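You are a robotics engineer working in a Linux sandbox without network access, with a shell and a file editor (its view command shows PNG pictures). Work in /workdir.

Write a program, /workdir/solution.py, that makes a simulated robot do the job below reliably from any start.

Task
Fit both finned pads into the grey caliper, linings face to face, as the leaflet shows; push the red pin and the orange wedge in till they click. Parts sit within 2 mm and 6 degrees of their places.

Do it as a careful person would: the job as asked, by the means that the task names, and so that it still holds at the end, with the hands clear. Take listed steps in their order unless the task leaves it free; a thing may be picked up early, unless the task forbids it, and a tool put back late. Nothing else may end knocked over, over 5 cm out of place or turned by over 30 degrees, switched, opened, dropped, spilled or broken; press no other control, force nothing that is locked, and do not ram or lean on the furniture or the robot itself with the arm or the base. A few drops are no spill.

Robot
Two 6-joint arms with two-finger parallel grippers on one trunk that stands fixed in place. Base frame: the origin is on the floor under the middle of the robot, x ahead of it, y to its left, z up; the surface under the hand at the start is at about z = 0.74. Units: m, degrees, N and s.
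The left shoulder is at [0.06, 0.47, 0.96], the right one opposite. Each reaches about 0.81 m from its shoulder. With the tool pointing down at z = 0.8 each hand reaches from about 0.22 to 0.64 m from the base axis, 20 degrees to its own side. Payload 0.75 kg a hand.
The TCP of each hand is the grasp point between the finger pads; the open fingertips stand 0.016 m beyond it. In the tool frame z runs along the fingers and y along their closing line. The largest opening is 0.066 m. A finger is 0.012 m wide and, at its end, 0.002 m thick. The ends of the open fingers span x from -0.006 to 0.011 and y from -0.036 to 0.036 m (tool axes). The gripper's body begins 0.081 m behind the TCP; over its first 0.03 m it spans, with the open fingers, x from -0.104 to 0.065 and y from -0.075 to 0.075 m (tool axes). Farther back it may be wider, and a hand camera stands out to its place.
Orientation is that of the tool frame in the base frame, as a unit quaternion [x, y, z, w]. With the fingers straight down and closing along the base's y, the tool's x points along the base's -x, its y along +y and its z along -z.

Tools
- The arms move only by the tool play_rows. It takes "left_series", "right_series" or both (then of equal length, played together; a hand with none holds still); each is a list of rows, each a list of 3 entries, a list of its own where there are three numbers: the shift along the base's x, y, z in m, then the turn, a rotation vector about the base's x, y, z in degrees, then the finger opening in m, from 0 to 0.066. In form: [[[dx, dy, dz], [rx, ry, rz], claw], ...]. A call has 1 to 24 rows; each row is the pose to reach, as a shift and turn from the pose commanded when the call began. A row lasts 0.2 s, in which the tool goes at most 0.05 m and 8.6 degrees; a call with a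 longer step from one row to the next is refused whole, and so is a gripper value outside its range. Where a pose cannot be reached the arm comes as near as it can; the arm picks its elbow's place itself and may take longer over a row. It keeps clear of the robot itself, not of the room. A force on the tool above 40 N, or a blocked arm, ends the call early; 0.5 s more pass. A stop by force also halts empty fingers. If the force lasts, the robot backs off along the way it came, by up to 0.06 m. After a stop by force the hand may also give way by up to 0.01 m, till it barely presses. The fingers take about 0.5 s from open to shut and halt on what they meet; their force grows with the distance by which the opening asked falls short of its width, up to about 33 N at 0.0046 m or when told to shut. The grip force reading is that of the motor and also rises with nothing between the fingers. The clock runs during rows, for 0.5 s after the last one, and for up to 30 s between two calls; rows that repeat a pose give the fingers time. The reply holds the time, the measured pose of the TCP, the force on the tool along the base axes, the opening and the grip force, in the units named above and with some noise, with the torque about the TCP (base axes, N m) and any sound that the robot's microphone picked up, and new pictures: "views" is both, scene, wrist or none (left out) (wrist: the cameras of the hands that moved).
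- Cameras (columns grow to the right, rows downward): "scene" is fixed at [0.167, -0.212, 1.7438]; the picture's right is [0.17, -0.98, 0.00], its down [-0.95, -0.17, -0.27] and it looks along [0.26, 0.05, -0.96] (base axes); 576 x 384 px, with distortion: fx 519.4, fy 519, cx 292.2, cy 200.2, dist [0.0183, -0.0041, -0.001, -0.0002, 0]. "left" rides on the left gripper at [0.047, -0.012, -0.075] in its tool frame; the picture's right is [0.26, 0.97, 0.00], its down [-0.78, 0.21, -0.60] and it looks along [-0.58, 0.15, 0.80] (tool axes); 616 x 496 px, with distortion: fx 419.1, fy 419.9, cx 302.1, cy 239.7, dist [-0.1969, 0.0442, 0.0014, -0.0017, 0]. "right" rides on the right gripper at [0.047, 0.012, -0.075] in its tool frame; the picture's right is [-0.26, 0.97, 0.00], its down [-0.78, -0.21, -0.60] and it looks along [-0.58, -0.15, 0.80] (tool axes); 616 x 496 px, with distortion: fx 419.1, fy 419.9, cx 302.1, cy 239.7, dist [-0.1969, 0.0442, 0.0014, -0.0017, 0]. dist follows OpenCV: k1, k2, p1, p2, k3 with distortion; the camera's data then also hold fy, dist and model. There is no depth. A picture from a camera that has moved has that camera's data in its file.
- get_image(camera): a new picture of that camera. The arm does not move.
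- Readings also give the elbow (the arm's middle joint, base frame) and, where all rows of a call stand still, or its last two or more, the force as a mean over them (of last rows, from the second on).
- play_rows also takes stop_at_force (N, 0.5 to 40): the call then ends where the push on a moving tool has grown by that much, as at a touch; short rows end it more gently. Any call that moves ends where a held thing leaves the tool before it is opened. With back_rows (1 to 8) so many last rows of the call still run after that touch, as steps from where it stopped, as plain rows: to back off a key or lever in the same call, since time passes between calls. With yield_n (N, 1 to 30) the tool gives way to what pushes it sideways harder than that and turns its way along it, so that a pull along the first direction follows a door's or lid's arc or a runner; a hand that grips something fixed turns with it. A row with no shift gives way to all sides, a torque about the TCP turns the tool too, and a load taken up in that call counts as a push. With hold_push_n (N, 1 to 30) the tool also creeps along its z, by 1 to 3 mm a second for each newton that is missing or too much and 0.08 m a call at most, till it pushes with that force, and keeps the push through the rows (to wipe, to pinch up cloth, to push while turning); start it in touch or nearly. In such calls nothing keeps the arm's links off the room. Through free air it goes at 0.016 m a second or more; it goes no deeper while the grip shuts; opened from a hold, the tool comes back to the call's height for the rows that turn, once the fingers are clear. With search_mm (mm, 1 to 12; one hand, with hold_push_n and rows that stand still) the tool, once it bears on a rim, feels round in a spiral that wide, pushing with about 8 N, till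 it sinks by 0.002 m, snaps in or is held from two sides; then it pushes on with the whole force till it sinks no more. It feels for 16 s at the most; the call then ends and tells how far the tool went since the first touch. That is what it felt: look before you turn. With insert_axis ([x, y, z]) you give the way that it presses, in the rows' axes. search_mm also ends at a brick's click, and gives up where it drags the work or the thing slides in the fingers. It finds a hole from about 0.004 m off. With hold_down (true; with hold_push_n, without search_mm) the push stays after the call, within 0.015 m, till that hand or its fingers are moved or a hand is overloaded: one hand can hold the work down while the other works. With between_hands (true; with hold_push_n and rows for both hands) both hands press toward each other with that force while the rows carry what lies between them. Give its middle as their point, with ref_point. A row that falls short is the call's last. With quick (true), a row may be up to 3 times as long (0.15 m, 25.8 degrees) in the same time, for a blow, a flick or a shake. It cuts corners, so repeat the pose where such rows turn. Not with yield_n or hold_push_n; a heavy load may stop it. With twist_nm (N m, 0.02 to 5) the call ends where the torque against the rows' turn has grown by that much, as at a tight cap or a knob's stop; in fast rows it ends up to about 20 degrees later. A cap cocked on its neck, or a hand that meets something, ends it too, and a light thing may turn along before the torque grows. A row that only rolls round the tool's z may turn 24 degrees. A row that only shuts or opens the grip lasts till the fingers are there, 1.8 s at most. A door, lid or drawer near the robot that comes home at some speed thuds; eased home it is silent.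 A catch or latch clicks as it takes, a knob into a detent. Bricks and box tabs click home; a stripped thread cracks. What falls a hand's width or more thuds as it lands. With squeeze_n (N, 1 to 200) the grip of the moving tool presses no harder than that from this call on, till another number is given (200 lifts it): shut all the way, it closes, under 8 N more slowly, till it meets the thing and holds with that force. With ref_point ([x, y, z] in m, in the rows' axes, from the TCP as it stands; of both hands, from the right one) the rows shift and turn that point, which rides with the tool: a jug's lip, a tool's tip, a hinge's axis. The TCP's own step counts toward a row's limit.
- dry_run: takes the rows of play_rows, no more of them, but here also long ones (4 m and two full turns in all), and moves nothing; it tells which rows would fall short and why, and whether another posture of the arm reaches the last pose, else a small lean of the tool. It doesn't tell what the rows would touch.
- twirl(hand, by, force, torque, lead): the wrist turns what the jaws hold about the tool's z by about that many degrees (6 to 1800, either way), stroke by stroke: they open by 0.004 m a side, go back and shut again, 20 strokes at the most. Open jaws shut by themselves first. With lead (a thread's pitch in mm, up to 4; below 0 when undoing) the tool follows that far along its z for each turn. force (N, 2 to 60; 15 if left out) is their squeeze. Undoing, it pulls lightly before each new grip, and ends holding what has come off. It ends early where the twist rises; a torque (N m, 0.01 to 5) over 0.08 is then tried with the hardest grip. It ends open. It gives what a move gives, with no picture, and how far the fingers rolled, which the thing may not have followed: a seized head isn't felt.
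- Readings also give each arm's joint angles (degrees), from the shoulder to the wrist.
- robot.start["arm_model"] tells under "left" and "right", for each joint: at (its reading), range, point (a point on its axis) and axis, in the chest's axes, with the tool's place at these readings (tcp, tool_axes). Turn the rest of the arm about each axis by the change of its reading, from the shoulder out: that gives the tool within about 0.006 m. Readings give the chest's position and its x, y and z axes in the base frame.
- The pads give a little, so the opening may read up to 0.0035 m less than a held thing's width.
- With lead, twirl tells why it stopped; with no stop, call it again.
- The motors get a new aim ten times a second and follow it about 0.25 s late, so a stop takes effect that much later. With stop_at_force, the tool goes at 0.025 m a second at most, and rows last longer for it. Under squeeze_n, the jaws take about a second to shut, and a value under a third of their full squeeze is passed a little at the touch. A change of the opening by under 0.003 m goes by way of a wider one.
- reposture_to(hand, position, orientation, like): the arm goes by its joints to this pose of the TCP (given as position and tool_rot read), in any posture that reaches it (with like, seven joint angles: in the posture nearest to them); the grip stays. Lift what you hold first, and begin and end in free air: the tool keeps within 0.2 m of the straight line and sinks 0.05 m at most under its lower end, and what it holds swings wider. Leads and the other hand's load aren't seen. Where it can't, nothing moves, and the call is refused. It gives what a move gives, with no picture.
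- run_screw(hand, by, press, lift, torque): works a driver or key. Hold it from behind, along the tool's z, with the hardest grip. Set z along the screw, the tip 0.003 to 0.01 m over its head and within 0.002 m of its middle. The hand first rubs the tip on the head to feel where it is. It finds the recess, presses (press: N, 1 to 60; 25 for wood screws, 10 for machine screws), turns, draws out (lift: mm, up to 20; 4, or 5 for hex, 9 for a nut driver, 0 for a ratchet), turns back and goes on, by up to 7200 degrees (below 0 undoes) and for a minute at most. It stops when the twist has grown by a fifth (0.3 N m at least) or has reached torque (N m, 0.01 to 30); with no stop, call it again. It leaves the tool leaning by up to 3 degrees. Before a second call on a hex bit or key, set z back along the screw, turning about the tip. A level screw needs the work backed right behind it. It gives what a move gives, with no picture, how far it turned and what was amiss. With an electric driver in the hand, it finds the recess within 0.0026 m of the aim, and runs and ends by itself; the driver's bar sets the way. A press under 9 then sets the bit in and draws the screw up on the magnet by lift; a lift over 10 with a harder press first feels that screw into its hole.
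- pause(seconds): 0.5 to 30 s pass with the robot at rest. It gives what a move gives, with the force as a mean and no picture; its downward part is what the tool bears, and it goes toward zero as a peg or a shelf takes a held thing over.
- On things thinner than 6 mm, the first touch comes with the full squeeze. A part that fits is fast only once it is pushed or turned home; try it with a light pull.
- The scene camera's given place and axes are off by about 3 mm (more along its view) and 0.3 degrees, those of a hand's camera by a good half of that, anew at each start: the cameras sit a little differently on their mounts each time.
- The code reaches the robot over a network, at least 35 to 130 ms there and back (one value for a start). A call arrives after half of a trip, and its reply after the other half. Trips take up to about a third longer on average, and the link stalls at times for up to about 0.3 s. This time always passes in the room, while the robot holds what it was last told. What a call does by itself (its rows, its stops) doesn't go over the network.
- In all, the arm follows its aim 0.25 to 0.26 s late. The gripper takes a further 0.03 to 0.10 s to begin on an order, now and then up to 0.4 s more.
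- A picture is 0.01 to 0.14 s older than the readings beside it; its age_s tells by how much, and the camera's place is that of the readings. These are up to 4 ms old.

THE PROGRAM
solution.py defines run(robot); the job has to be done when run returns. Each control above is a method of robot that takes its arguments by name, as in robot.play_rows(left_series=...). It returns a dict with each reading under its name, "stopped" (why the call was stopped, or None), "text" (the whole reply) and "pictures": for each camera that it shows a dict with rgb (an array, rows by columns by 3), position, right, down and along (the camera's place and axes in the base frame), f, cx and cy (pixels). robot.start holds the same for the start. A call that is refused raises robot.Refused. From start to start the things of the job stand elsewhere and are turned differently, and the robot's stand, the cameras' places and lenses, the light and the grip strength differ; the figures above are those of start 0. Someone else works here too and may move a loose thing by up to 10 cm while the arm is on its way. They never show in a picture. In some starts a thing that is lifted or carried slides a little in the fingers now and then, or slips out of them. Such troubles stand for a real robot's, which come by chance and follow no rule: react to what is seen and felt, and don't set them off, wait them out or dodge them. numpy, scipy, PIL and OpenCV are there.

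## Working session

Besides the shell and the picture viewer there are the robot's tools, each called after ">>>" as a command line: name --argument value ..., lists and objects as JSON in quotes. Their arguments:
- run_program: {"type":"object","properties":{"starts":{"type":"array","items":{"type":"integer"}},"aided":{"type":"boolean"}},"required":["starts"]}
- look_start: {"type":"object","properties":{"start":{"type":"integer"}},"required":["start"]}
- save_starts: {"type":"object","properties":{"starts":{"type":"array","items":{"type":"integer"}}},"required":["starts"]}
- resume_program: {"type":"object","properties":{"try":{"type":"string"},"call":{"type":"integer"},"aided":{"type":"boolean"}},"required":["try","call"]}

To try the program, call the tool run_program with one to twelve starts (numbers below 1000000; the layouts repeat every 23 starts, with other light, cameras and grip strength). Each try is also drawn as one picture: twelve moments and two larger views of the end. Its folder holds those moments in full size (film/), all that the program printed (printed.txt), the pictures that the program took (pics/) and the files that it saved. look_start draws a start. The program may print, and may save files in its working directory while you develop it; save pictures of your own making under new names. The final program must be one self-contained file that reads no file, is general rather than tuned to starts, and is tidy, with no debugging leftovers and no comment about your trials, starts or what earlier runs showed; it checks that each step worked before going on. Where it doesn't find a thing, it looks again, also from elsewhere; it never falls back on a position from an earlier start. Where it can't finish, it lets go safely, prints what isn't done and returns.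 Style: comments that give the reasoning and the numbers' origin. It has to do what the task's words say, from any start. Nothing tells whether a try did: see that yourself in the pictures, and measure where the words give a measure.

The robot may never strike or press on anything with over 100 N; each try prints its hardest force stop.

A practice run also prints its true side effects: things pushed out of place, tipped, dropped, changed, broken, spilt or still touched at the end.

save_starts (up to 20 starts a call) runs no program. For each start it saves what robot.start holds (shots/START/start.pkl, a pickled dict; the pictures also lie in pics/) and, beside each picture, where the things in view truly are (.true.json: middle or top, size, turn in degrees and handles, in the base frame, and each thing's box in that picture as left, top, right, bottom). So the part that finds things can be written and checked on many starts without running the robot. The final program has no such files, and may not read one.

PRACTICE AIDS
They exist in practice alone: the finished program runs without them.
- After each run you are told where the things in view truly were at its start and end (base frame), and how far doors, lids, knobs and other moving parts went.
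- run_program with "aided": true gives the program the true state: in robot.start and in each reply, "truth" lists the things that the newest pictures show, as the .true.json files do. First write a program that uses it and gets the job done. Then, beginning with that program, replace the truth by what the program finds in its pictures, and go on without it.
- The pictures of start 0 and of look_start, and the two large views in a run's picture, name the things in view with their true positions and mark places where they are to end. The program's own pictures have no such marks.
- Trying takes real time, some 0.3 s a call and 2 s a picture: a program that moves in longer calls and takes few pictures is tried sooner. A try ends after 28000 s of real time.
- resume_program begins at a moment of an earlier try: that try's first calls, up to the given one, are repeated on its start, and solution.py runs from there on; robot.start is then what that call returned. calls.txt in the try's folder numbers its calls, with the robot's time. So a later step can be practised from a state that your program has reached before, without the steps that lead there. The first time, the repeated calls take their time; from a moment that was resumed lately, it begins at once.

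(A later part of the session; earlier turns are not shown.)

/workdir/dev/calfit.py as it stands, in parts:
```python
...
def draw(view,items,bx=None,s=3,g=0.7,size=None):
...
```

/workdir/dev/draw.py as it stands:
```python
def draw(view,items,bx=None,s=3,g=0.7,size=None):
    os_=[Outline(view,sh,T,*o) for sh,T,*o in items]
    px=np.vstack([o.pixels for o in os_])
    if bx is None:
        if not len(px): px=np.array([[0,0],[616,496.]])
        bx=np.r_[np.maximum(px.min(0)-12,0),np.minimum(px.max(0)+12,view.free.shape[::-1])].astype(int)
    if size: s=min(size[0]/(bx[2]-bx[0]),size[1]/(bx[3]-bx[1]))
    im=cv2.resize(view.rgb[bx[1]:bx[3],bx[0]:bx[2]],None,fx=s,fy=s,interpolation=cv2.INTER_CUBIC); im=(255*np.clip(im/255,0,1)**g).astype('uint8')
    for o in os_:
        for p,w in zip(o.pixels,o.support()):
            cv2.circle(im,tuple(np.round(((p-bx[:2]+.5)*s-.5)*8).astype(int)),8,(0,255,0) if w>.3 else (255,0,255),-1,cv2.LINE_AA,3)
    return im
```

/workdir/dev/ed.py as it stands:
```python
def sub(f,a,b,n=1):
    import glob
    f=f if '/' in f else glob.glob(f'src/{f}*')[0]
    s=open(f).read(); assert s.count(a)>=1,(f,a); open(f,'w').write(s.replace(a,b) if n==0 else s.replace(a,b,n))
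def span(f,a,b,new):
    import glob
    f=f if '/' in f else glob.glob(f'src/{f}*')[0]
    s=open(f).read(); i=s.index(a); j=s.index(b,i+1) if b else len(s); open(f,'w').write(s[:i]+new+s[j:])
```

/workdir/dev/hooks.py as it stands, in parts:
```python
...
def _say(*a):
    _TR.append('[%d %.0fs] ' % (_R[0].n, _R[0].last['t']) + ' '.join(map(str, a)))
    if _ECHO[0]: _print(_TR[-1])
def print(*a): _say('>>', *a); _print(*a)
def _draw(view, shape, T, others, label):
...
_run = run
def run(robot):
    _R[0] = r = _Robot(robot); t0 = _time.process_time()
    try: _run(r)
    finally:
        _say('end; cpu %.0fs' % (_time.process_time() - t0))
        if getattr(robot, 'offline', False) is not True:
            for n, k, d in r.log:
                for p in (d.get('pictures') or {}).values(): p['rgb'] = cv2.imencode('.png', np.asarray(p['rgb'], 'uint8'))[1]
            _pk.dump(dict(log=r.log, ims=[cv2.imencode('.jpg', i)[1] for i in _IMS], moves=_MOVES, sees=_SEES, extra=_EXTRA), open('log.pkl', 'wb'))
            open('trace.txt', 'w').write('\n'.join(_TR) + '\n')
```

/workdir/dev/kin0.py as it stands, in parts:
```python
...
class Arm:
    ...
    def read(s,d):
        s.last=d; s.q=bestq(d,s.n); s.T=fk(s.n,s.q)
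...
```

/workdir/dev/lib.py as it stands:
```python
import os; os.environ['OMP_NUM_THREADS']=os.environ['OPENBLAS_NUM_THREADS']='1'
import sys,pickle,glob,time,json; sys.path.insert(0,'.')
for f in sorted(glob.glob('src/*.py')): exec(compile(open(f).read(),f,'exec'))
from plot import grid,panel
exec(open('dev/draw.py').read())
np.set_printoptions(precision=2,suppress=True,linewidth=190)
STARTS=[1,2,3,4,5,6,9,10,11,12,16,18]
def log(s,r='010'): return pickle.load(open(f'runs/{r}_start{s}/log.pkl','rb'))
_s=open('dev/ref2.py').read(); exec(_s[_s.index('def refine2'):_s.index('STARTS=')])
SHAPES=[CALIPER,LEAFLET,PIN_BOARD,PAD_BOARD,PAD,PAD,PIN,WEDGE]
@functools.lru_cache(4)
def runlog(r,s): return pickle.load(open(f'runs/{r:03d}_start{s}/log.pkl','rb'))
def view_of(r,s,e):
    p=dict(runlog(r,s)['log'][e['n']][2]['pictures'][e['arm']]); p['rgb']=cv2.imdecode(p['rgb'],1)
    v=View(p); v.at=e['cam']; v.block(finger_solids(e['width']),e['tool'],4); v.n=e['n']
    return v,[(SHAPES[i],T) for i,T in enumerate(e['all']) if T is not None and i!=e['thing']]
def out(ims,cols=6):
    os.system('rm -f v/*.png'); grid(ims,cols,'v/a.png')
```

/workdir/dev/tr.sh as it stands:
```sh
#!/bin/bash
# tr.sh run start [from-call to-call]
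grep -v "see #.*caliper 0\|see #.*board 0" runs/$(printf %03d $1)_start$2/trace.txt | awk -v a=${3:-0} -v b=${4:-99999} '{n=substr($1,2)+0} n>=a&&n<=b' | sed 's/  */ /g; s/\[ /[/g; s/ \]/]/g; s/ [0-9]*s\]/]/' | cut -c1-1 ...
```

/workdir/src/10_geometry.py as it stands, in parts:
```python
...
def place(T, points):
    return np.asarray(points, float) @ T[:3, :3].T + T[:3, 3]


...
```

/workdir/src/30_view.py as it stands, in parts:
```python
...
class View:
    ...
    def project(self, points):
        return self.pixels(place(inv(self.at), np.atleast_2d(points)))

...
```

>>> run_program --starts '[3,4,10,13,15,22]'

```text
start 3: the program ran to its end; ended at 814 s after 250 calls; force stops 0; side effects: none; picture: runs/020_start3/film.png
truly, at the start (base frame, m): finned pad middle [0.382, 0.002, 0.743], turned -125.0 degrees; finned pad middle [0.423, 0.094, 0.743], turned 121.0 degrees; pad pin middle [0.332, -0.153, 0.766], turned -2.0 degrees; transport wedge middle [0.398, -0.177, 0.779], turned -106.0 degrees; pad board middle [0.361, 0.08, 0.752], turned -70.0 degrees; bar end stopper middle [0.35, 0.292, 0.768], turned -90.0 degrees; brake leaflet middle [0.645, 0.013, 0.873], turned -98.0 degrees; pin board middle [0.364, -0.166, 0.754], turned -106.0 degrees; lock collar middle [0.35, 0.353, 0.772], turned 2.0 degrees; chain box middle [0.325, -0.38, 0.754], turned -2.0 degrees; address label middle [0.49, -0.44, 0.815], turned -90.0 degrees; cleat box middle [0.31, -0.46, 0.753], turned 3.0 degrees; right grip rest middle [0.35, 0.41, 0.756], turned -90.0 degrees
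truly, at the end (base frame, m): finned pad middle [0.45, -0.077, 0.834], turned -90.0 degrees; finned pad middle [0.423, 0.094, 0.743], turned 121.0 degrees; pad pin middle [0.332, -0.153, 0.766], turned -2.0 degrees; transport wedge middle [0.398, -0.177, 0.779], turned -106.0 degrees; lock collar middle [0.35, 0.353, 0.772], turned 2.0 degrees; bar end stopper middle [0.35, 0.292, 0.768], turned -90.0 degrees; chain box middle [0.325, -0.38, 0.754], turned -2.0 degrees; flanged grip middle [0.35, 0.447, 0.772], turned -3.0 degrees; right grip rest middle [0.35, 0.41, 0.756], turned -90.0 degrees; cleat box middle [0.31, -0.46, 0.753], turned 3.0 degrees; address label middle [0.49, -0.44, 0.815], turned -90.0 degrees; sealant bottle middle [0.285, -0.535, 0.777], turned -90.0 degrees; pin board middle [0.364, -0.166, 0.754], turned -106.0 degrees; rim tape roll middle [0.37, -0.535, 0.753], turned -90.0 degrees; label feeder middle [0.516, -0.44, 0.777], turned -90.0 degrees; pad board middle [0.361, 0.08, 0.752], turned -70.0 degrees
truly, parts that move: shipping carton left bottom flap turns from 90 (shut) to 0 (open) degrees: 0 at the start, 0 to 0 on the way, 0 at the end
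Trouble: there is no room for the fingers at the pad.
Trouble: no hand can take the pad as it lies.
Trouble: no hand can take the pad as it lies.
Trouble: there is no room for the fingers at the pad.
Trouble: no hand can take the pad as it lies.
Trouble: no hand can take the pad as it lies.
Trouble: no hand can take the pad as it lies.
Trouble: no hand can take the pad as it lies.
Trouble: no hand can take the pad as it lies.
Trouble: no hand can take the pad as it lies.
Trouble: no hand can take the pad as it lies.
Trouble: no hand can take the pad as it lies.
Trouble: no hand can take the pad as it lies.
Trouble: no hand can take the pad as it lies.
Trouble: no hand can take the pad as it lies.
Trouble: no hand can take the pad as it lies.
Trouble: no hand can take the pad as it lies.
Trouble: there is no room for the fingers at the pad.
Trouble: no hand can take the pad as it lies.
Trouble: no hand can take the pad as it lies.
Trouble: there is no room for the fingers at the pad.
Trouble: no hand can take the pad as it lies.
Trouble: there is no room for the fingers at the pad.
Trouble: no hand can take the pad as it lies.
Trouble: no hand can take the pad as it lies.
Trouble: no hand can take the pad as it lies.
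Trouble: no hand can take the pad as it lies.
Trouble: no hand can take the pad as it lies.
Not fitted: second pad, pin, wedge.

start 4: the program ran to its end; ended at 2582 s after 846 calls; force stops 0; side effects: none; picture: runs/020_start4/film.png
truly, at the start (base frame, m): finned pad middle [0.42, -0.005, 0.749], turned 92.0 degrees; finned pad middle [0.321, 0.258, 0.743], turned 164.0 degrees; pad pin middle [0.388, -0.111, 0.766], turned 24.0 degrees; transport wedge middle [0.458, -0.103, 0.779], turned -80.0 degrees; pin board middle [0.424, -0.109, 0.754], turned -80.0 degrees; chain box middle [0.325, -0.28, 0.754], turned -2.0 degrees; address label middle [0.49, -0.34, 0.815], turned -90.0 degrees; cleat box middle [0.31, -0.36, 0.753], turned 3.0 degrees; pad board middle [0.4, 0.165, 0.752], turned -90.0 degrees; label feeder middle [0.516, -0.34, 0.777], turned -90.0 degrees; brake leaflet middle [0.665, -0.011, 0.873], turned -89.0 degrees; sealant bottle middle [0.285, -0.435, 0.777], turned -90.0 degrees; rim tape roll middle [0.37, -0.435, 0.753], turned -90.0 degrees; bar end stopper middle [0.35, 0.392, 0.768], turned -90.0 degrees
truly, at the end (base frame, m): finned pad middle [0.45, 0.037, 0.834], turned 90.0 degrees; finned pad middle [0.45, 0.023, 0.834], turned -90.0 degrees; pad pin middle [0.45, 0.023, 0.837], turned -171.0 degrees; transport wedge middle [0.458, -0.104, 0.779], turned -80.0 degrees; sealant bottle middle [0.285, -0.435, 0.777], turned -90.0 degrees; cleat box middle [0.31, -0.36, 0.753], turned 3.0 degrees; address label middle [0.49, -0.34, 0.815], turned -90.0 degrees; chain box middle [0.325, -0.28, 0.754], turned -2.0 degrees; rim tape roll middle [0.37, -0.435, 0.753], turned -90.0 degrees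; label feeder middle [0.516, -0.34, 0.777], turned -90.0 degrees; right grip rest middle [0.35, 0.51, 0.756], turned -90.0 degrees; flanged grip middle [0.35, 0.547, 0.772], turned -3.0 degrees; pad board middle [0.4, 0.165, 0.752], turned -90.0 degrees; shipping carton left bottom flap middle [0.328, -0.585, 0.748], turned to 0.0 degrees (shut 90.0, open 0.0); shipping carton left wall middle [0.415, -0.585, 0.748], turned to 2.0 degrees (shut 90.0, open 0.0); pin board middle [0.424, -0.108, 0.754], turned -80.0 degrees
truly, parts that move: shipping carton left bottom flap turns from 90 (shut) to 0 (open) degrees: 0 at the start, 0 to 0 on the way, 0 at the end; shipping carton left wall turns from 90 (shut) to 0 (open) degrees: 2 at the start, 2 to 2 on the way, 2 at the end; shipping carton front bottom flap turns from 90 (shut) to 0 (open) degrees: 0 at the start, 0 to 0 on the way, 0 at the end
Trouble: there is no room for the fingers at the pad.
Trouble: there is no room for the fingers at the pad.
Trouble: the second pad is not to be seen in the caliper.
Trouble: the second pad is not to be found.
Trouble: the second pad is not to be found.
Trouble: the second pad is not to be found.
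Trouble: the second pad is not to be found.
Trouble: the second pad is not to be found.
Trouble: the second pad is not to be found.
Trouble: the second pad is not to be found.
Trouble: the second pad is not to be found.
Trouble: the second pad is not to be found.
Trouble: the second pad is not to be found.
Trouble: the second pad is not to be found.
Trouble: the second pad is not to be found.
Trouble: the second pad is not to be found.
Trouble: the second pad is not to be found.
Trouble: the second pad is not to be found.
Trouble: the second pad is not to be found.
Trouble: the second pad is not to be found.
Trouble: the second pad is not to be found.
Trouble: the second pad is not to be found.
Trouble: the second pad is not to be found.
Trouble: the second pad is not to be found.
Trouble: the second pad is not to be found.
Trouble: the second pad is not to be found.
Trouble: the second pad is not to be found.
Not fitted: second pad, pin, wedge.

start 10: the program ran to its end; ended at 1589 s after 454 calls; force stops 0; side effects: none; picture: runs/020_start10/film.png
truly, at the start (base frame, m): finned pad middle [0.481, -0.062, 0.743], turned -94.0 degrees; finned pad middle [0.401, -0.057, 0.743], turned 150.0 degrees; pad pin middle [0.315, -0.189, 0.766], turned 20.0 degrees; transport wedge middle [0.385, -0.187, 0.779], turned -84.0 degrees; pad board middle [0.45, 0.015, 0.752], turned -90.0 degrees; bar end stopper middle [0.4, 0.242, 0.768], turned -90.0 degrees; lock collar middle [0.4, 0.304, 0.772], turned 2.0 degrees; pin board middle [0.351, -0.189, 0.754], turned -84.0 degrees; right grip rest middle [0.4, 0.36, 0.756], turned -90.0 degrees; flanged grip middle [0.4, 0.397, 0.772], turned -3.0 degrees; chain box middle [0.375, -0.43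, 0.754], turned -2.0 degrees; brake leaflet middle [0.705, -0.122, 0.873], turned -96.0 degrees; address label middle [0.54, -0.49, 0.815], turned -90.0 degrees; cleat box middle [0.36, -0.51, 0.753], turned 3.0 degrees
truly, at the end (base frame, m): finned pad middle [0.481, -0.062, 0.743], turned -94.0 degrees; finned pad middle [0.5, -0.127, 0.834], turned -90.0 degrees; pad pin middle [0.315, -0.189, 0.766], turned 20.0 degrees; transport wedge middle [0.385, -0.187, 0.779], turned -84.0 degrees; lock collar middle [0.4, 0.304, 0.772], turned 2.0 degrees; flanged grip middle [0.4, 0.397, 0.772], turned -3.0 degrees; bar end stopper middle [0.4, 0.242, 0.768], turned -90.0 degrees; right grip rest middle [0.4, 0.36, 0.756], turned -90.0 degrees; chain box middle [0.375, -0.43, 0.754], turned -2.0 degrees; pin board middle [0.351, -0.189, 0.754], turned -84.0 degrees; cleat box middle [0.36, -0.51, 0.753], turned 3.0 degrees; address label middle [0.54, -0.49, 0.815], turned -90.0 degrees; sealant bottle middle [0.335, -0.585, 0.777], turned -90.0 degrees; rim tape roll middle [0.42, -0.585, 0.753], turned -90.0 degrees; label feeder middle [0.566, -0.49, 0.777], turned -90.0 degrees
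Trouble: the first pad does not go home.
Trouble: no hand can take the pad as it lies.
Trouble: no hand can take the pad as it lies.
Trouble: no hand can take the pad as it lies.
Trouble: no hand can take the pad as it lies.
Trouble: no hand can take the pad as it lies.
Trouble: no hand can take the pad as it lies.
Trouble: no hand can take the pad as it lies.
Trouble: no hand can take the pad as it lies.
Trouble: no hand can take the pad as it lies.
Trouble: no hand can take the pad as it lies.
Trouble: no hand can take the pad as it lies.
Trouble: no hand can take the pad as it lies.
Trouble: no hand can take the pad as it lies.
Trouble: no hand can take the pad as it lies.
Trouble: no hand can take the pad as it lies.
Trouble: no hand can take the pad as it lies.
Trouble: no hand can take the pad as it lies.
Trouble: no hand can take the pad as it lies.
Trouble: no hand can take the pad as it lies.
Trouble: no hand can take the pad as it lies.
Trouble: no hand can take the pad as it lies.
Trouble: no hand can take the pad as it lies.
Trouble: no hand can take the pad as it lies.
Trouble: no hand can take the pad as it lies.
Trouble: no hand can take the pad as it lies.
Trouble: no hand can take the pad as it lies.
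Trouble: no hand can take the pad as it lies.
Trouble: no hand can take the pad as it lies.
Trouble: no hand can take the pad as it lies.
Not fitted: first pad, second pad, pin, wedge.

start 13: the program ran to its end; ended at 2499 s after 847 calls; force stops 1, the hardest at 40 N; side effects: none; picture: runs/020_start13/film.png
truly, at the start (base frame, m): finned pad middle [0.432, 0.297, 0.743], turned -6.0 degrees; finned pad middle [0.341, 0.127, 0.743], turned -61.0 degrees; pad pin middle [0.366, -0.053, 0.766], turned -20.0 degrees; transport wedge middle [0.422, -0.095, 0.779], turned -124.0 degrees; pin board middle [0.393, -0.075, 0.754], turned -124.0 degrees; chain box middle [0.375, -0.23, 0.754], turned -2.0 degrees; cleat box middle [0.36, -0.31, 0.753], turned 3.0 degrees; address label middle [0.54, -0.29, 0.815], turned -90.0 degrees; pad board middle [0.45, 0.215, 0.752], turned -90.0 degrees; label feeder middle [0.566, -0.29, 0.777], turned -90.0 degrees; sealant bottle middle [0.335, -0.385, 0.777], turned -90.0 degrees; rim tape roll middle [0.42, -0.385, 0.753], turned -90.0 degrees; bar end stopper middle [0.4, 0.442, 0.768], turned -90.0 degrees; brake leaflet middle [0.712, 0.051, 0.873], turned -89.0 degrees; lock collar middle [0.4, 0.503, 0.772], turned 2.0 degrees
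truly, at the end (base frame, m): finned pad middle [0.5, 0.073, 0.834], turned -90.0 degrees; finned pad middle [0.5, 0.087, 0.834], turned 90.0 degrees; pad pin middle [0.5, 0.073, 0.837], turned 0.0 degrees; transport wedge middle [0.422, -0.096, 0.779], turned -124.0 degrees; sealant bottle middle [0.335, -0.385, 0.777], turned -90.0 degrees; cleat box middle [0.36, -0.31, 0.753], turned 3.0 degrees; bar end stopper middle [0.4, 0.442, 0.768], turned -90.0 degrees; rim tape roll middle [0.42, -0.385, 0.753], turned -90.0 degrees; chain box middle [0.375, -0.23, 0.754], turned -2.0 degrees; address label middle [0.54, -0.29, 0.815], turned -90.0 degrees; pad board middle [0.45, 0.215, 0.752], turned -90.0 degrees; shipping carton left bottom flap middle [0.378, -0.535, 0.748], turned to 0.0 degrees (shut 90.0, open 0.0); label feeder middle [0.566, -0.29, 0.777], turned -90.0 degrees; right grip rest middle [0.4, 0.56, 0.756], turned -90.0 degrees; shipping carton front bottom flap middle [0.374, -0.565, 0.742], turned to 0.0 degrees (shut 90.0, open 0.0); flanged grip middle [0.4, 0.597, 0.772], turned -3.0 degrees
truly, parts that move: shipping carton left bottom flap turns from 90 (shut) to 0 (open) degrees: 0 at the start, 0 to 0 on the way, 0 at the end; shipping carton front bottom flap turns from 90 (shut) to 0 (open) degrees: 0 at the start, 0 to 0 on the way, 0 at the end; shipping carton left wall turns from 90 (shut) to 0 (open) degrees: 2 at the start, 2 to 2 on the way, 2 at the end; shipping carton left top flap turns from 90 (shut) to 0 (open) degrees: 0 at the start, 0 to 0 on the way, 0 at the end
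Trouble: the first pad has shifted.
Trouble: the second pad is not to be seen in the caliper.
Trouble: the second pad is not to be found.
Trouble: the second pad is not to be found.
Trouble: the second pad is not to be found.
Trouble: the second pad is not to be found.
Trouble: the second pad is not to be found.
Trouble: the second pad is not to be found.
Trouble: the second pad is not to be found.
Trouble: the second pad is not to be found.
Trouble: the second pad is not to be found.
Trouble: the second pad is not to be found.
Trouble: the second pad is not to be found.
Trouble: the second pad is not to be found.
Trouble: the second pad is not to be found.
Trouble: the second pad is not to be found.
Trouble: the second pad is not to be found.
Trouble: the second pad is not to be found.
Trouble: the second pad is not to be found.
Trouble: the second pad is not to be found.
Trouble: the second pad is not to be found.
Trouble: the second pad is not to be found.
Trouble: the second pad is not to be found.
Trouble: the second pad is not to be found.
Trouble: the second pad is not to be found.
Trouble: the second pad is not to be found.
Not fitted: second pad, pin, wedge.

start 15: the program ran to its end; ended at 2657 s after 871 calls; force stops 0; side effects: none; picture: runs/020_start15/film.png
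truly, at the start (base frame, m): finned pad middle [0.351, 0.014, 0.743], turned 43.0 degrees; finned pad middle [0.289, -0.149, 0.743], turned -174.0 degrees; pad pin middle [0.371, -0.125, 0.766], turned 12.0 degrees; transport wedge middle [0.441, -0.132, 0.779], turned -92.0 degrees; address label middle [0.49, -0.39, 0.815], turned -90.0 degrees; chain box middle [0.325, -0.33, 0.754], turned -2.0 degrees; label feeder middle [0.516, -0.39, 0.777], turned -90.0 degrees; cleat box middle [0.31, -0.41, 0.753], turned 3.0 degrees; pad board middle [0.4, 0.115, 0.752], turned -90.0 degrees; sealant bottle middle [0.285, -0.485, 0.777], turned -90.0 degrees; rim tape roll middle [0.37, -0.485, 0.753], turned -90.0 degrees; pin board middle [0.406, -0.13, 0.754], turned -92.0 degrees; bar end stopper middle [0.35, 0.342, 0.768], turned -90.0 degrees; brake leaflet middle [0.627, 0.036, 0.873], turned -87.0 degrees
truly, at the end (base frame, m): finned pad middle [0.45, -0.013, 0.834], turned 90.0 degrees; finned pad middle [0.45, -0.027, 0.834], turned -90.0 degrees; pad pin middle [0.45, -0.031, 0.837], turned 0.0 degrees; transport wedge middle [0.441, -0.132, 0.779], turned -92.0 degrees; lock collar middle [0.35, 0.403, 0.772], turned 2.0 degrees; chain box middle [0.325, -0.33, 0.754], turned -2.0 degrees; cleat box middle [0.31, -0.41, 0.753], turned 3.0 degrees; address label middle [0.49, -0.39, 0.815], turned -90.0 degrees; sealant bottle middle [0.285, -0.485, 0.777], turned -90.0 degrees; flanged grip middle [0.35, 0.497, 0.772], turned -3.0 degrees; right grip rest middle [0.35, 0.46, 0.756], turned -90.0 degrees; rim tape roll middle [0.37, -0.485, 0.753], turned -90.0 degrees; label feeder middle [0.516, -0.39, 0.777], turned -90.0 degrees; pin board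 middle [0.406, -0.13, 0.754], turned -92.0 degrees; pad board middle [0.4, 0.115, 0.752], turned -90.0 degrees; shipping carton left bottom flap middle [0.328, -0.635, 0.748], turned to 0.0 degrees (shut 90.0, open 0.0)
truly, parts that move: shipping carton left bottom flap turns from 90 (shut) to 0 (open) degrees: 0 at the start, 0 to 0 on the way, 0 at the end; shipping carton left wall turns from 90 (shut) to 0 (open) degrees: 2 at the start, 2 to 2 on the way, 2 at the end; shipping carton front bottom flap turns from 90 (shut) to 0 (open) degrees: 0 at the start, 0 to 0 on the way, 0 at the end
Trouble: the second pad is not to be seen in the caliper.
Trouble: the second pad is not to be found.
Trouble: the second pad is not to be found.
Trouble: the second pad is not to be found.
Trouble: the second pad is not to be found.
Trouble: the second pad is not to be found.
Trouble: the second pad is not to be found.
Trouble: the second pad is not to be found.
Trouble: the second pad is not to be found.
Trouble: the second pad is not to be found.
Trouble: the second pad is not to be found.
Trouble: the second pad is not to be found.
Trouble: the second pad is not to be found.
Trouble: the second pad is not to be found.
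Trouble: the second pad is not to be found.
Trouble: the second pad is not to be found.
Trouble: the second pad is not to be found.
Trouble: the second pad is not to be found.
Trouble: the second pad is not to be found.
Trouble: the second pad is not to be found.
Trouble: the second pad is not to be found.
Trouble: the second pad is not to be found.
Trouble: the second pad is not to be found.
Trouble: the second pad is not to be found.
Trouble: the second pad is not to be found.
Trouble: the second pad is not to be found.
Not fitted: second pad, pin, wedge.

start 22: the program ran to its end; ended at 688 s after 216 calls; force stops 0; side effects: none; picture: runs/020_start22/film.png
truly, at the start (base frame, m): finned pad middle [0.364, 0.289, 0.743], turned -8.0 degrees; finned pad middle [0.521, 0.193, 0.743], turned -46.0 degrees; pad pin middle [0.362, -0.026, 0.766], turned 12.0 degrees; transport wedge middle [0.432, -0.033, 0.779], turned -92.0 degrees; pin board middle [0.397, -0.031, 0.754], turned -92.0 degrees; chain box middle [0.375, -0.18, 0.754], turned -2.0 degrees; cleat box middle [0.36, -0.26, 0.753], turned 3.0 degrees; address label middle [0.54, -0.24, 0.815], turned -90.0 degrees; label feeder middle [0.566, -0.24, 0.777], turned -90.0 degrees; sealant bottle middle [0.335, -0.335, 0.777], turned -90.0 degrees; rim tape roll middle [0.42, -0.335, 0.753], turned -90.0 degrees; pad board middle [0.45, 0.265, 0.752], turned -90.0 degrees; bar end stopper middle [0.4, 0.492, 0.768], turned -90.0 degrees; brake leaflet middle [0.723, 0.108, 0.873], turned -89.0 degrees; lock collar middle [0.4, 0.553, 0.772], turned 2.0 degrees
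truly, at the end (base frame, m): finned pad middle [0.5, 0.123, 0.834], turned -90.0 degrees; finned pad middle [0.521, 0.193, 0.743], turned -46.0 degrees; pad pin middle [0.362, -0.026, 0.766], turned 12.0 degrees; transport wedge middle [0.432, -0.033, 0.779], turned -92.0 degrees; sealant bottle middle [0.335, -0.335, 0.777], turned -90.0 degrees; cleat box middle [0.36, -0.26, 0.753], turned 3.0 degrees; rim tape roll middle [0.42, -0.335, 0.753], turned -90.0 degrees; shipping carton left bottom flap middle [0.378, -0.485, 0.748], turned to 0.0 degrees (shut 90.0, open 0.0); chain box middle [0.375, -0.18, 0.754], turned -2.0 degrees; pad board middle [0.45, 0.265, 0.752], turned -90.0 degrees; address label middle [0.54, -0.24, 0.815], turned -90.0 degrees; shipping carton front bottom flap middle [0.374, -0.515, 0.742], turned to 0.0 degrees (shut 90.0, open 0.0); shipping carton left wall middle [0.465, -0.485, 0.748], turned to 2.0 degrees (shut 90.0, open 0.0); shipping carton middle [0.465, -0.515, 0.742], turned -90.0 degrees; label feeder middle [0.566, -0.24, 0.777], turned -90.0 degrees; right grip rest middle [0.4, 0.61, 0.756], turned -90.0 degrees
truly, parts that move: shipping carton left bottom flap turns from 90 (shut) to 0 (open) degrees: 0 at the start, 0 to 0 on the way, 0 at the end; shipping carton front bottom flap turns from 90 (shut) to 0 (open) degrees: 0 at the start, 0 to 0 on the way, 0 at the end; shipping carton left wall turns from 90 (shut) to 0 (open) degrees: 2 at the start, 2 to 2 on the way, 2 at the end; shipping carton left top flap turns from 90 (shut) to 0 (open) degrees: 0 at the start, 0 to 0 on the way, 0 at the end
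Trouble: no hand can take the pad as it lies.
Trouble: no hand can take the pad as it lies.
Trouble: no hand can take the pad as it lies.
Trouble: no hand can take the pad as it lies.
Trouble: no hand can take the pad as it lies.
Trouble: no hand can take the pad as it lies.
Trouble: no hand can take the pad as it lies.
Trouble: there is no free way for the left arm.
Trouble: no hand can take the pad as it lies.
Trouble: no hand can take the pad as it lies.
Trouble: no hand can take the pad as it lies.
Trouble: no hand can take the pad as it lies.
Trouble: no hand can take the pad as it lies.
Trouble: no hand can take the pad as it lies.
Trouble: no hand can take the pad as it lies.
Trouble: no hand can take the pad as it lies.
Trouble: no hand can take the pad as it lies.
Trouble: no hand can take the pad as it lies.
Trouble: no hand can take the pad as it lies.
Trouble: no hand can take the pad as it lies.
Trouble: no hand can take the pad as it lies.
Trouble: no hand can take the pad as it lies.
Trouble: no hand can take the pad as it lies.
Trouble: no hand can take the pad as it lies.
Trouble: no hand can take the pad as it lies.
Trouble: no hand can take the pad as it lies.
Trouble: no hand can take the pad as it lies.
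Trouble: no hand can take the pad as it lies.
Trouble: no hand can take the pad as it lies.
Not fitted: second pad, pin, wedge.
```

```bash
cd /workdir
python3 - <<'E'
exec(open('dev/ed.py').read())
sub('dev/hooks.py',"def print(*a): _say('>>', *a); _print(*a)","""_SAID = []
class _Enough(Exception): pass
def print(*a):
    _say('>>', *a)
    if a not in _SAID: _print(*a)
    _SAID.append(a)
    if _SAID.count(a) >= 4: _print('DEV STOP'); raise _Enough""")
sub('dev/hooks.py',"    try: _run(r)\n","    try: _run(r)\n    except _Enough: pass\n")
E
for s in 4 13 15; do dev/tr.sh 20 $s | grep -B9 -m1 ">> Trouble: the .* pad \(is not to\|has\)"; done;  dev/tr.sh 20 10 | grep -B22 -m1 ">> Trouble: the first"
```

```text
[213] push [-0.2 -27.2 16.] 0N miss [-0.3 0.4 1.8] F [14.1, 10.9, -7.0] w 0.0 q2 90
[213] verify pin pin
[215] view from r [-132. -25. 105.] q [58. 28. 89. -22. 29. 82.]
[218] view from l [-96. -17. 140.] q [-55. 39. 62. 9. 67. -71.]
[218] see #124 r pad 0.42 n154 [0. 0.1 -0.6 -0.7 0.1 0.]
[218] see #125 l pad 0.30 n153 [-0.1 0. 0. 0.4 -0. 0.1]
[218] entered True nose [-1.1 0.6 -0.6] tail [-1.4 -0.5 -0.6]
[218] see #128 r pad NOT SEEN 
[218] see #129 l pad NOT SEEN 
[218] >> Trouble: the second pad is not to be seen in the caliper.
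[173] push [-0.5 3.5 0.4] 3N miss [0.6 -0.8 -0.5] F [-19.0, -23.4, 3.0] w 6.8 q2 60
[174] !! ['heard: snap']
[174] push [-0.6 3.5 0.5] 3N miss [0.5 -0.6 -0.4] F [-19.3, -23.8, 2.6] w 6.8 q2 59
[177] verify pin pin
[180] view from l [-131. -22. 106.] q [-56. 31. 82. 33. 48. -80.]
[183] view from r [-98. -17. 138.] q [53. 44. 58. -1. 43. 87.]
[183] see #90 l pad NOT SEEN 
[183] see #91 r pad 0.48 n167 [0.2 -0.2 0.9 1.1 1.6 0.3]
[183] entered True nose [-1.1 0.7 2.9] tail [-0.5 -1. 2.9]
[183] >> Trouble: the first pad has shifted.
[229] push [-0.1 2.7 0.1] 4N miss [0.4 -0.2 -0.] F [-14.6, -16.1, 3.0] w 6.5 q2 86
[232] verify pin pin
[235] view from l [-131. -23. 105.] q [-67. 36. 77. 43. 42. -129.]
[238] view from r [-98. -17. 138.] q [50. 27. 84. 4. 44. 56.]
[238] see #112 l pad 0.40 n148 [-0. 0.3 -0.9 -0.2 0.2 -0.4]
[238] see #113 r pad 0.37 n139 [-0.5 -0.1 -0.1 0.4 -0.1 0.3]
[238] entered True nose [-1.2 0.3 -0.9] tail [-1.7 -0.5 -0.9]
[238] see #116 l pad NOT SEEN 
[238] see #117 r pad NOT SEEN 
[238] >> Trouble: the second pad is not to be seen in the caliper.
[94] verify pad first pad
[96] view from r [-132. -23. 106.] q [45. 21. 97. -20. 37. 43.]
[98] view from r [-98. -18. 138.] q [59. 33. 88. -56. 63. -38.]
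[98] see #49 r pad NOT SEEN 
[98] see #50 r pad 0.43 n170 [0.1 -0.3 2.2 0.5 0.8 0.2]
[98] entered True nose [-0.6 0.9 2.2] tail [0.6 -1.2 2.1]
[98] press pad first pad
[102] push [-0.1 0.6 -3.5] 0N miss [-1.6 -1.3 -1.7] F [-12.0, -7.1, 0.1] w 0.0 q2 78
[103] push [1.7 1.3 -3.5] 0N miss [0.4 0.8 2.5] F [-6.4, -4.4, 2.7] w 0.0 q2 78
[104] push [-0.4 -0.8 -3.5] 3N miss [0.6 0.7 3.] F [-2.4, -1.8, 8.3] w 0.0 q2 78
[105] push [-0.6 -0.7 -3.5] 6N miss [0.7 0.7 3.5] F [-0.7, -0.5, 11.0] w 0.0 q2 78
[106] push [-0.7 -0.7 -3.5] 9N miss [0.5 0.7 3.3] F [10.6, 6.4, 15.1] w 0.0 q2 78
[107] push [-0.5 -0.7 -3.5] 12N miss [0.2 0.5 3.5] F [1.6, 2.2, 14.1] w 0.0 q2 79
[108] push [-0.2 -0.5 -3.5] 15N miss [-0.3 0.6 3.3] F [-0.4, 0.9, 14.2] w 0.0 q2 79
[109] push [0.3 -0.6 -3.5] 18N miss [-0.3 0.5 3.4] F [-0.4, 0.9, 18.7] w 0.0 q2 79
[111] push [-3. -8.1 31.5] 0N miss [1.1 0.8 1.7] F [8.9, 6.6, -5.2] w 0.0 q2 79
[111] verify pad first pad
[113] view from r [-132. -23. 105.] q [45. 21. 98. -20. 37. 43.]
[115] view from r [-99. -18. 137.] q [59. 33. 88. -56. 63. -38.]
[115] see #53 r pad NOT SEEN 
[115] see #54 r pad 0.39 n179 [0. 0.3 1.7 0.5 -0.1 -0.]
[115] entered True nose [-0.5 1.4 1.7] tail [0.6 -1. 1.6]
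[115] >> Trouble: the first pad does not go home.
```

```bash
cd /workdir && tail -qn1 runs/020*/trace.txt; cat > dev/big.py <<'E'
from lib import *
ims=[]
for a in sys.argv[1:]:
    r,s,ns=a.split(':')
    for i in ns.split(','):
        e=runlog(int(r),int(s))['sees'][int(i)]; v,o=view_of(int(r),int(s),e)
        px=v.project(place(e['at'],SHAPES[e['thing']].corners)); bx=np.r_[np.maximum(px.min(0)-15,0),np.minimum(px.max(0)+15,[616,496])].astype(int)
        im=draw(v,[(SHAPES[e['thing']],e['at'],o)],bx,size=(450,450),g=.55); cv2.putText(im,f'{s}:{i}',(2,14),0,.5,(255,255,0)); ims.append(im)
out(ims,4)
E
python3 dev/big.py 20:10:49,50 20:13:90,91 20:4:128,129 20:15:116,117
```

```text
[454 1589s] end; cpu 1076s
[847 2499s] end; cpu 4155s
[871 2657s] end; cpu 4306s
[216 688s] end; cpu 543s
[250 814s] end; cpu 745s
[846 2582s] end; cpu 4170s
```

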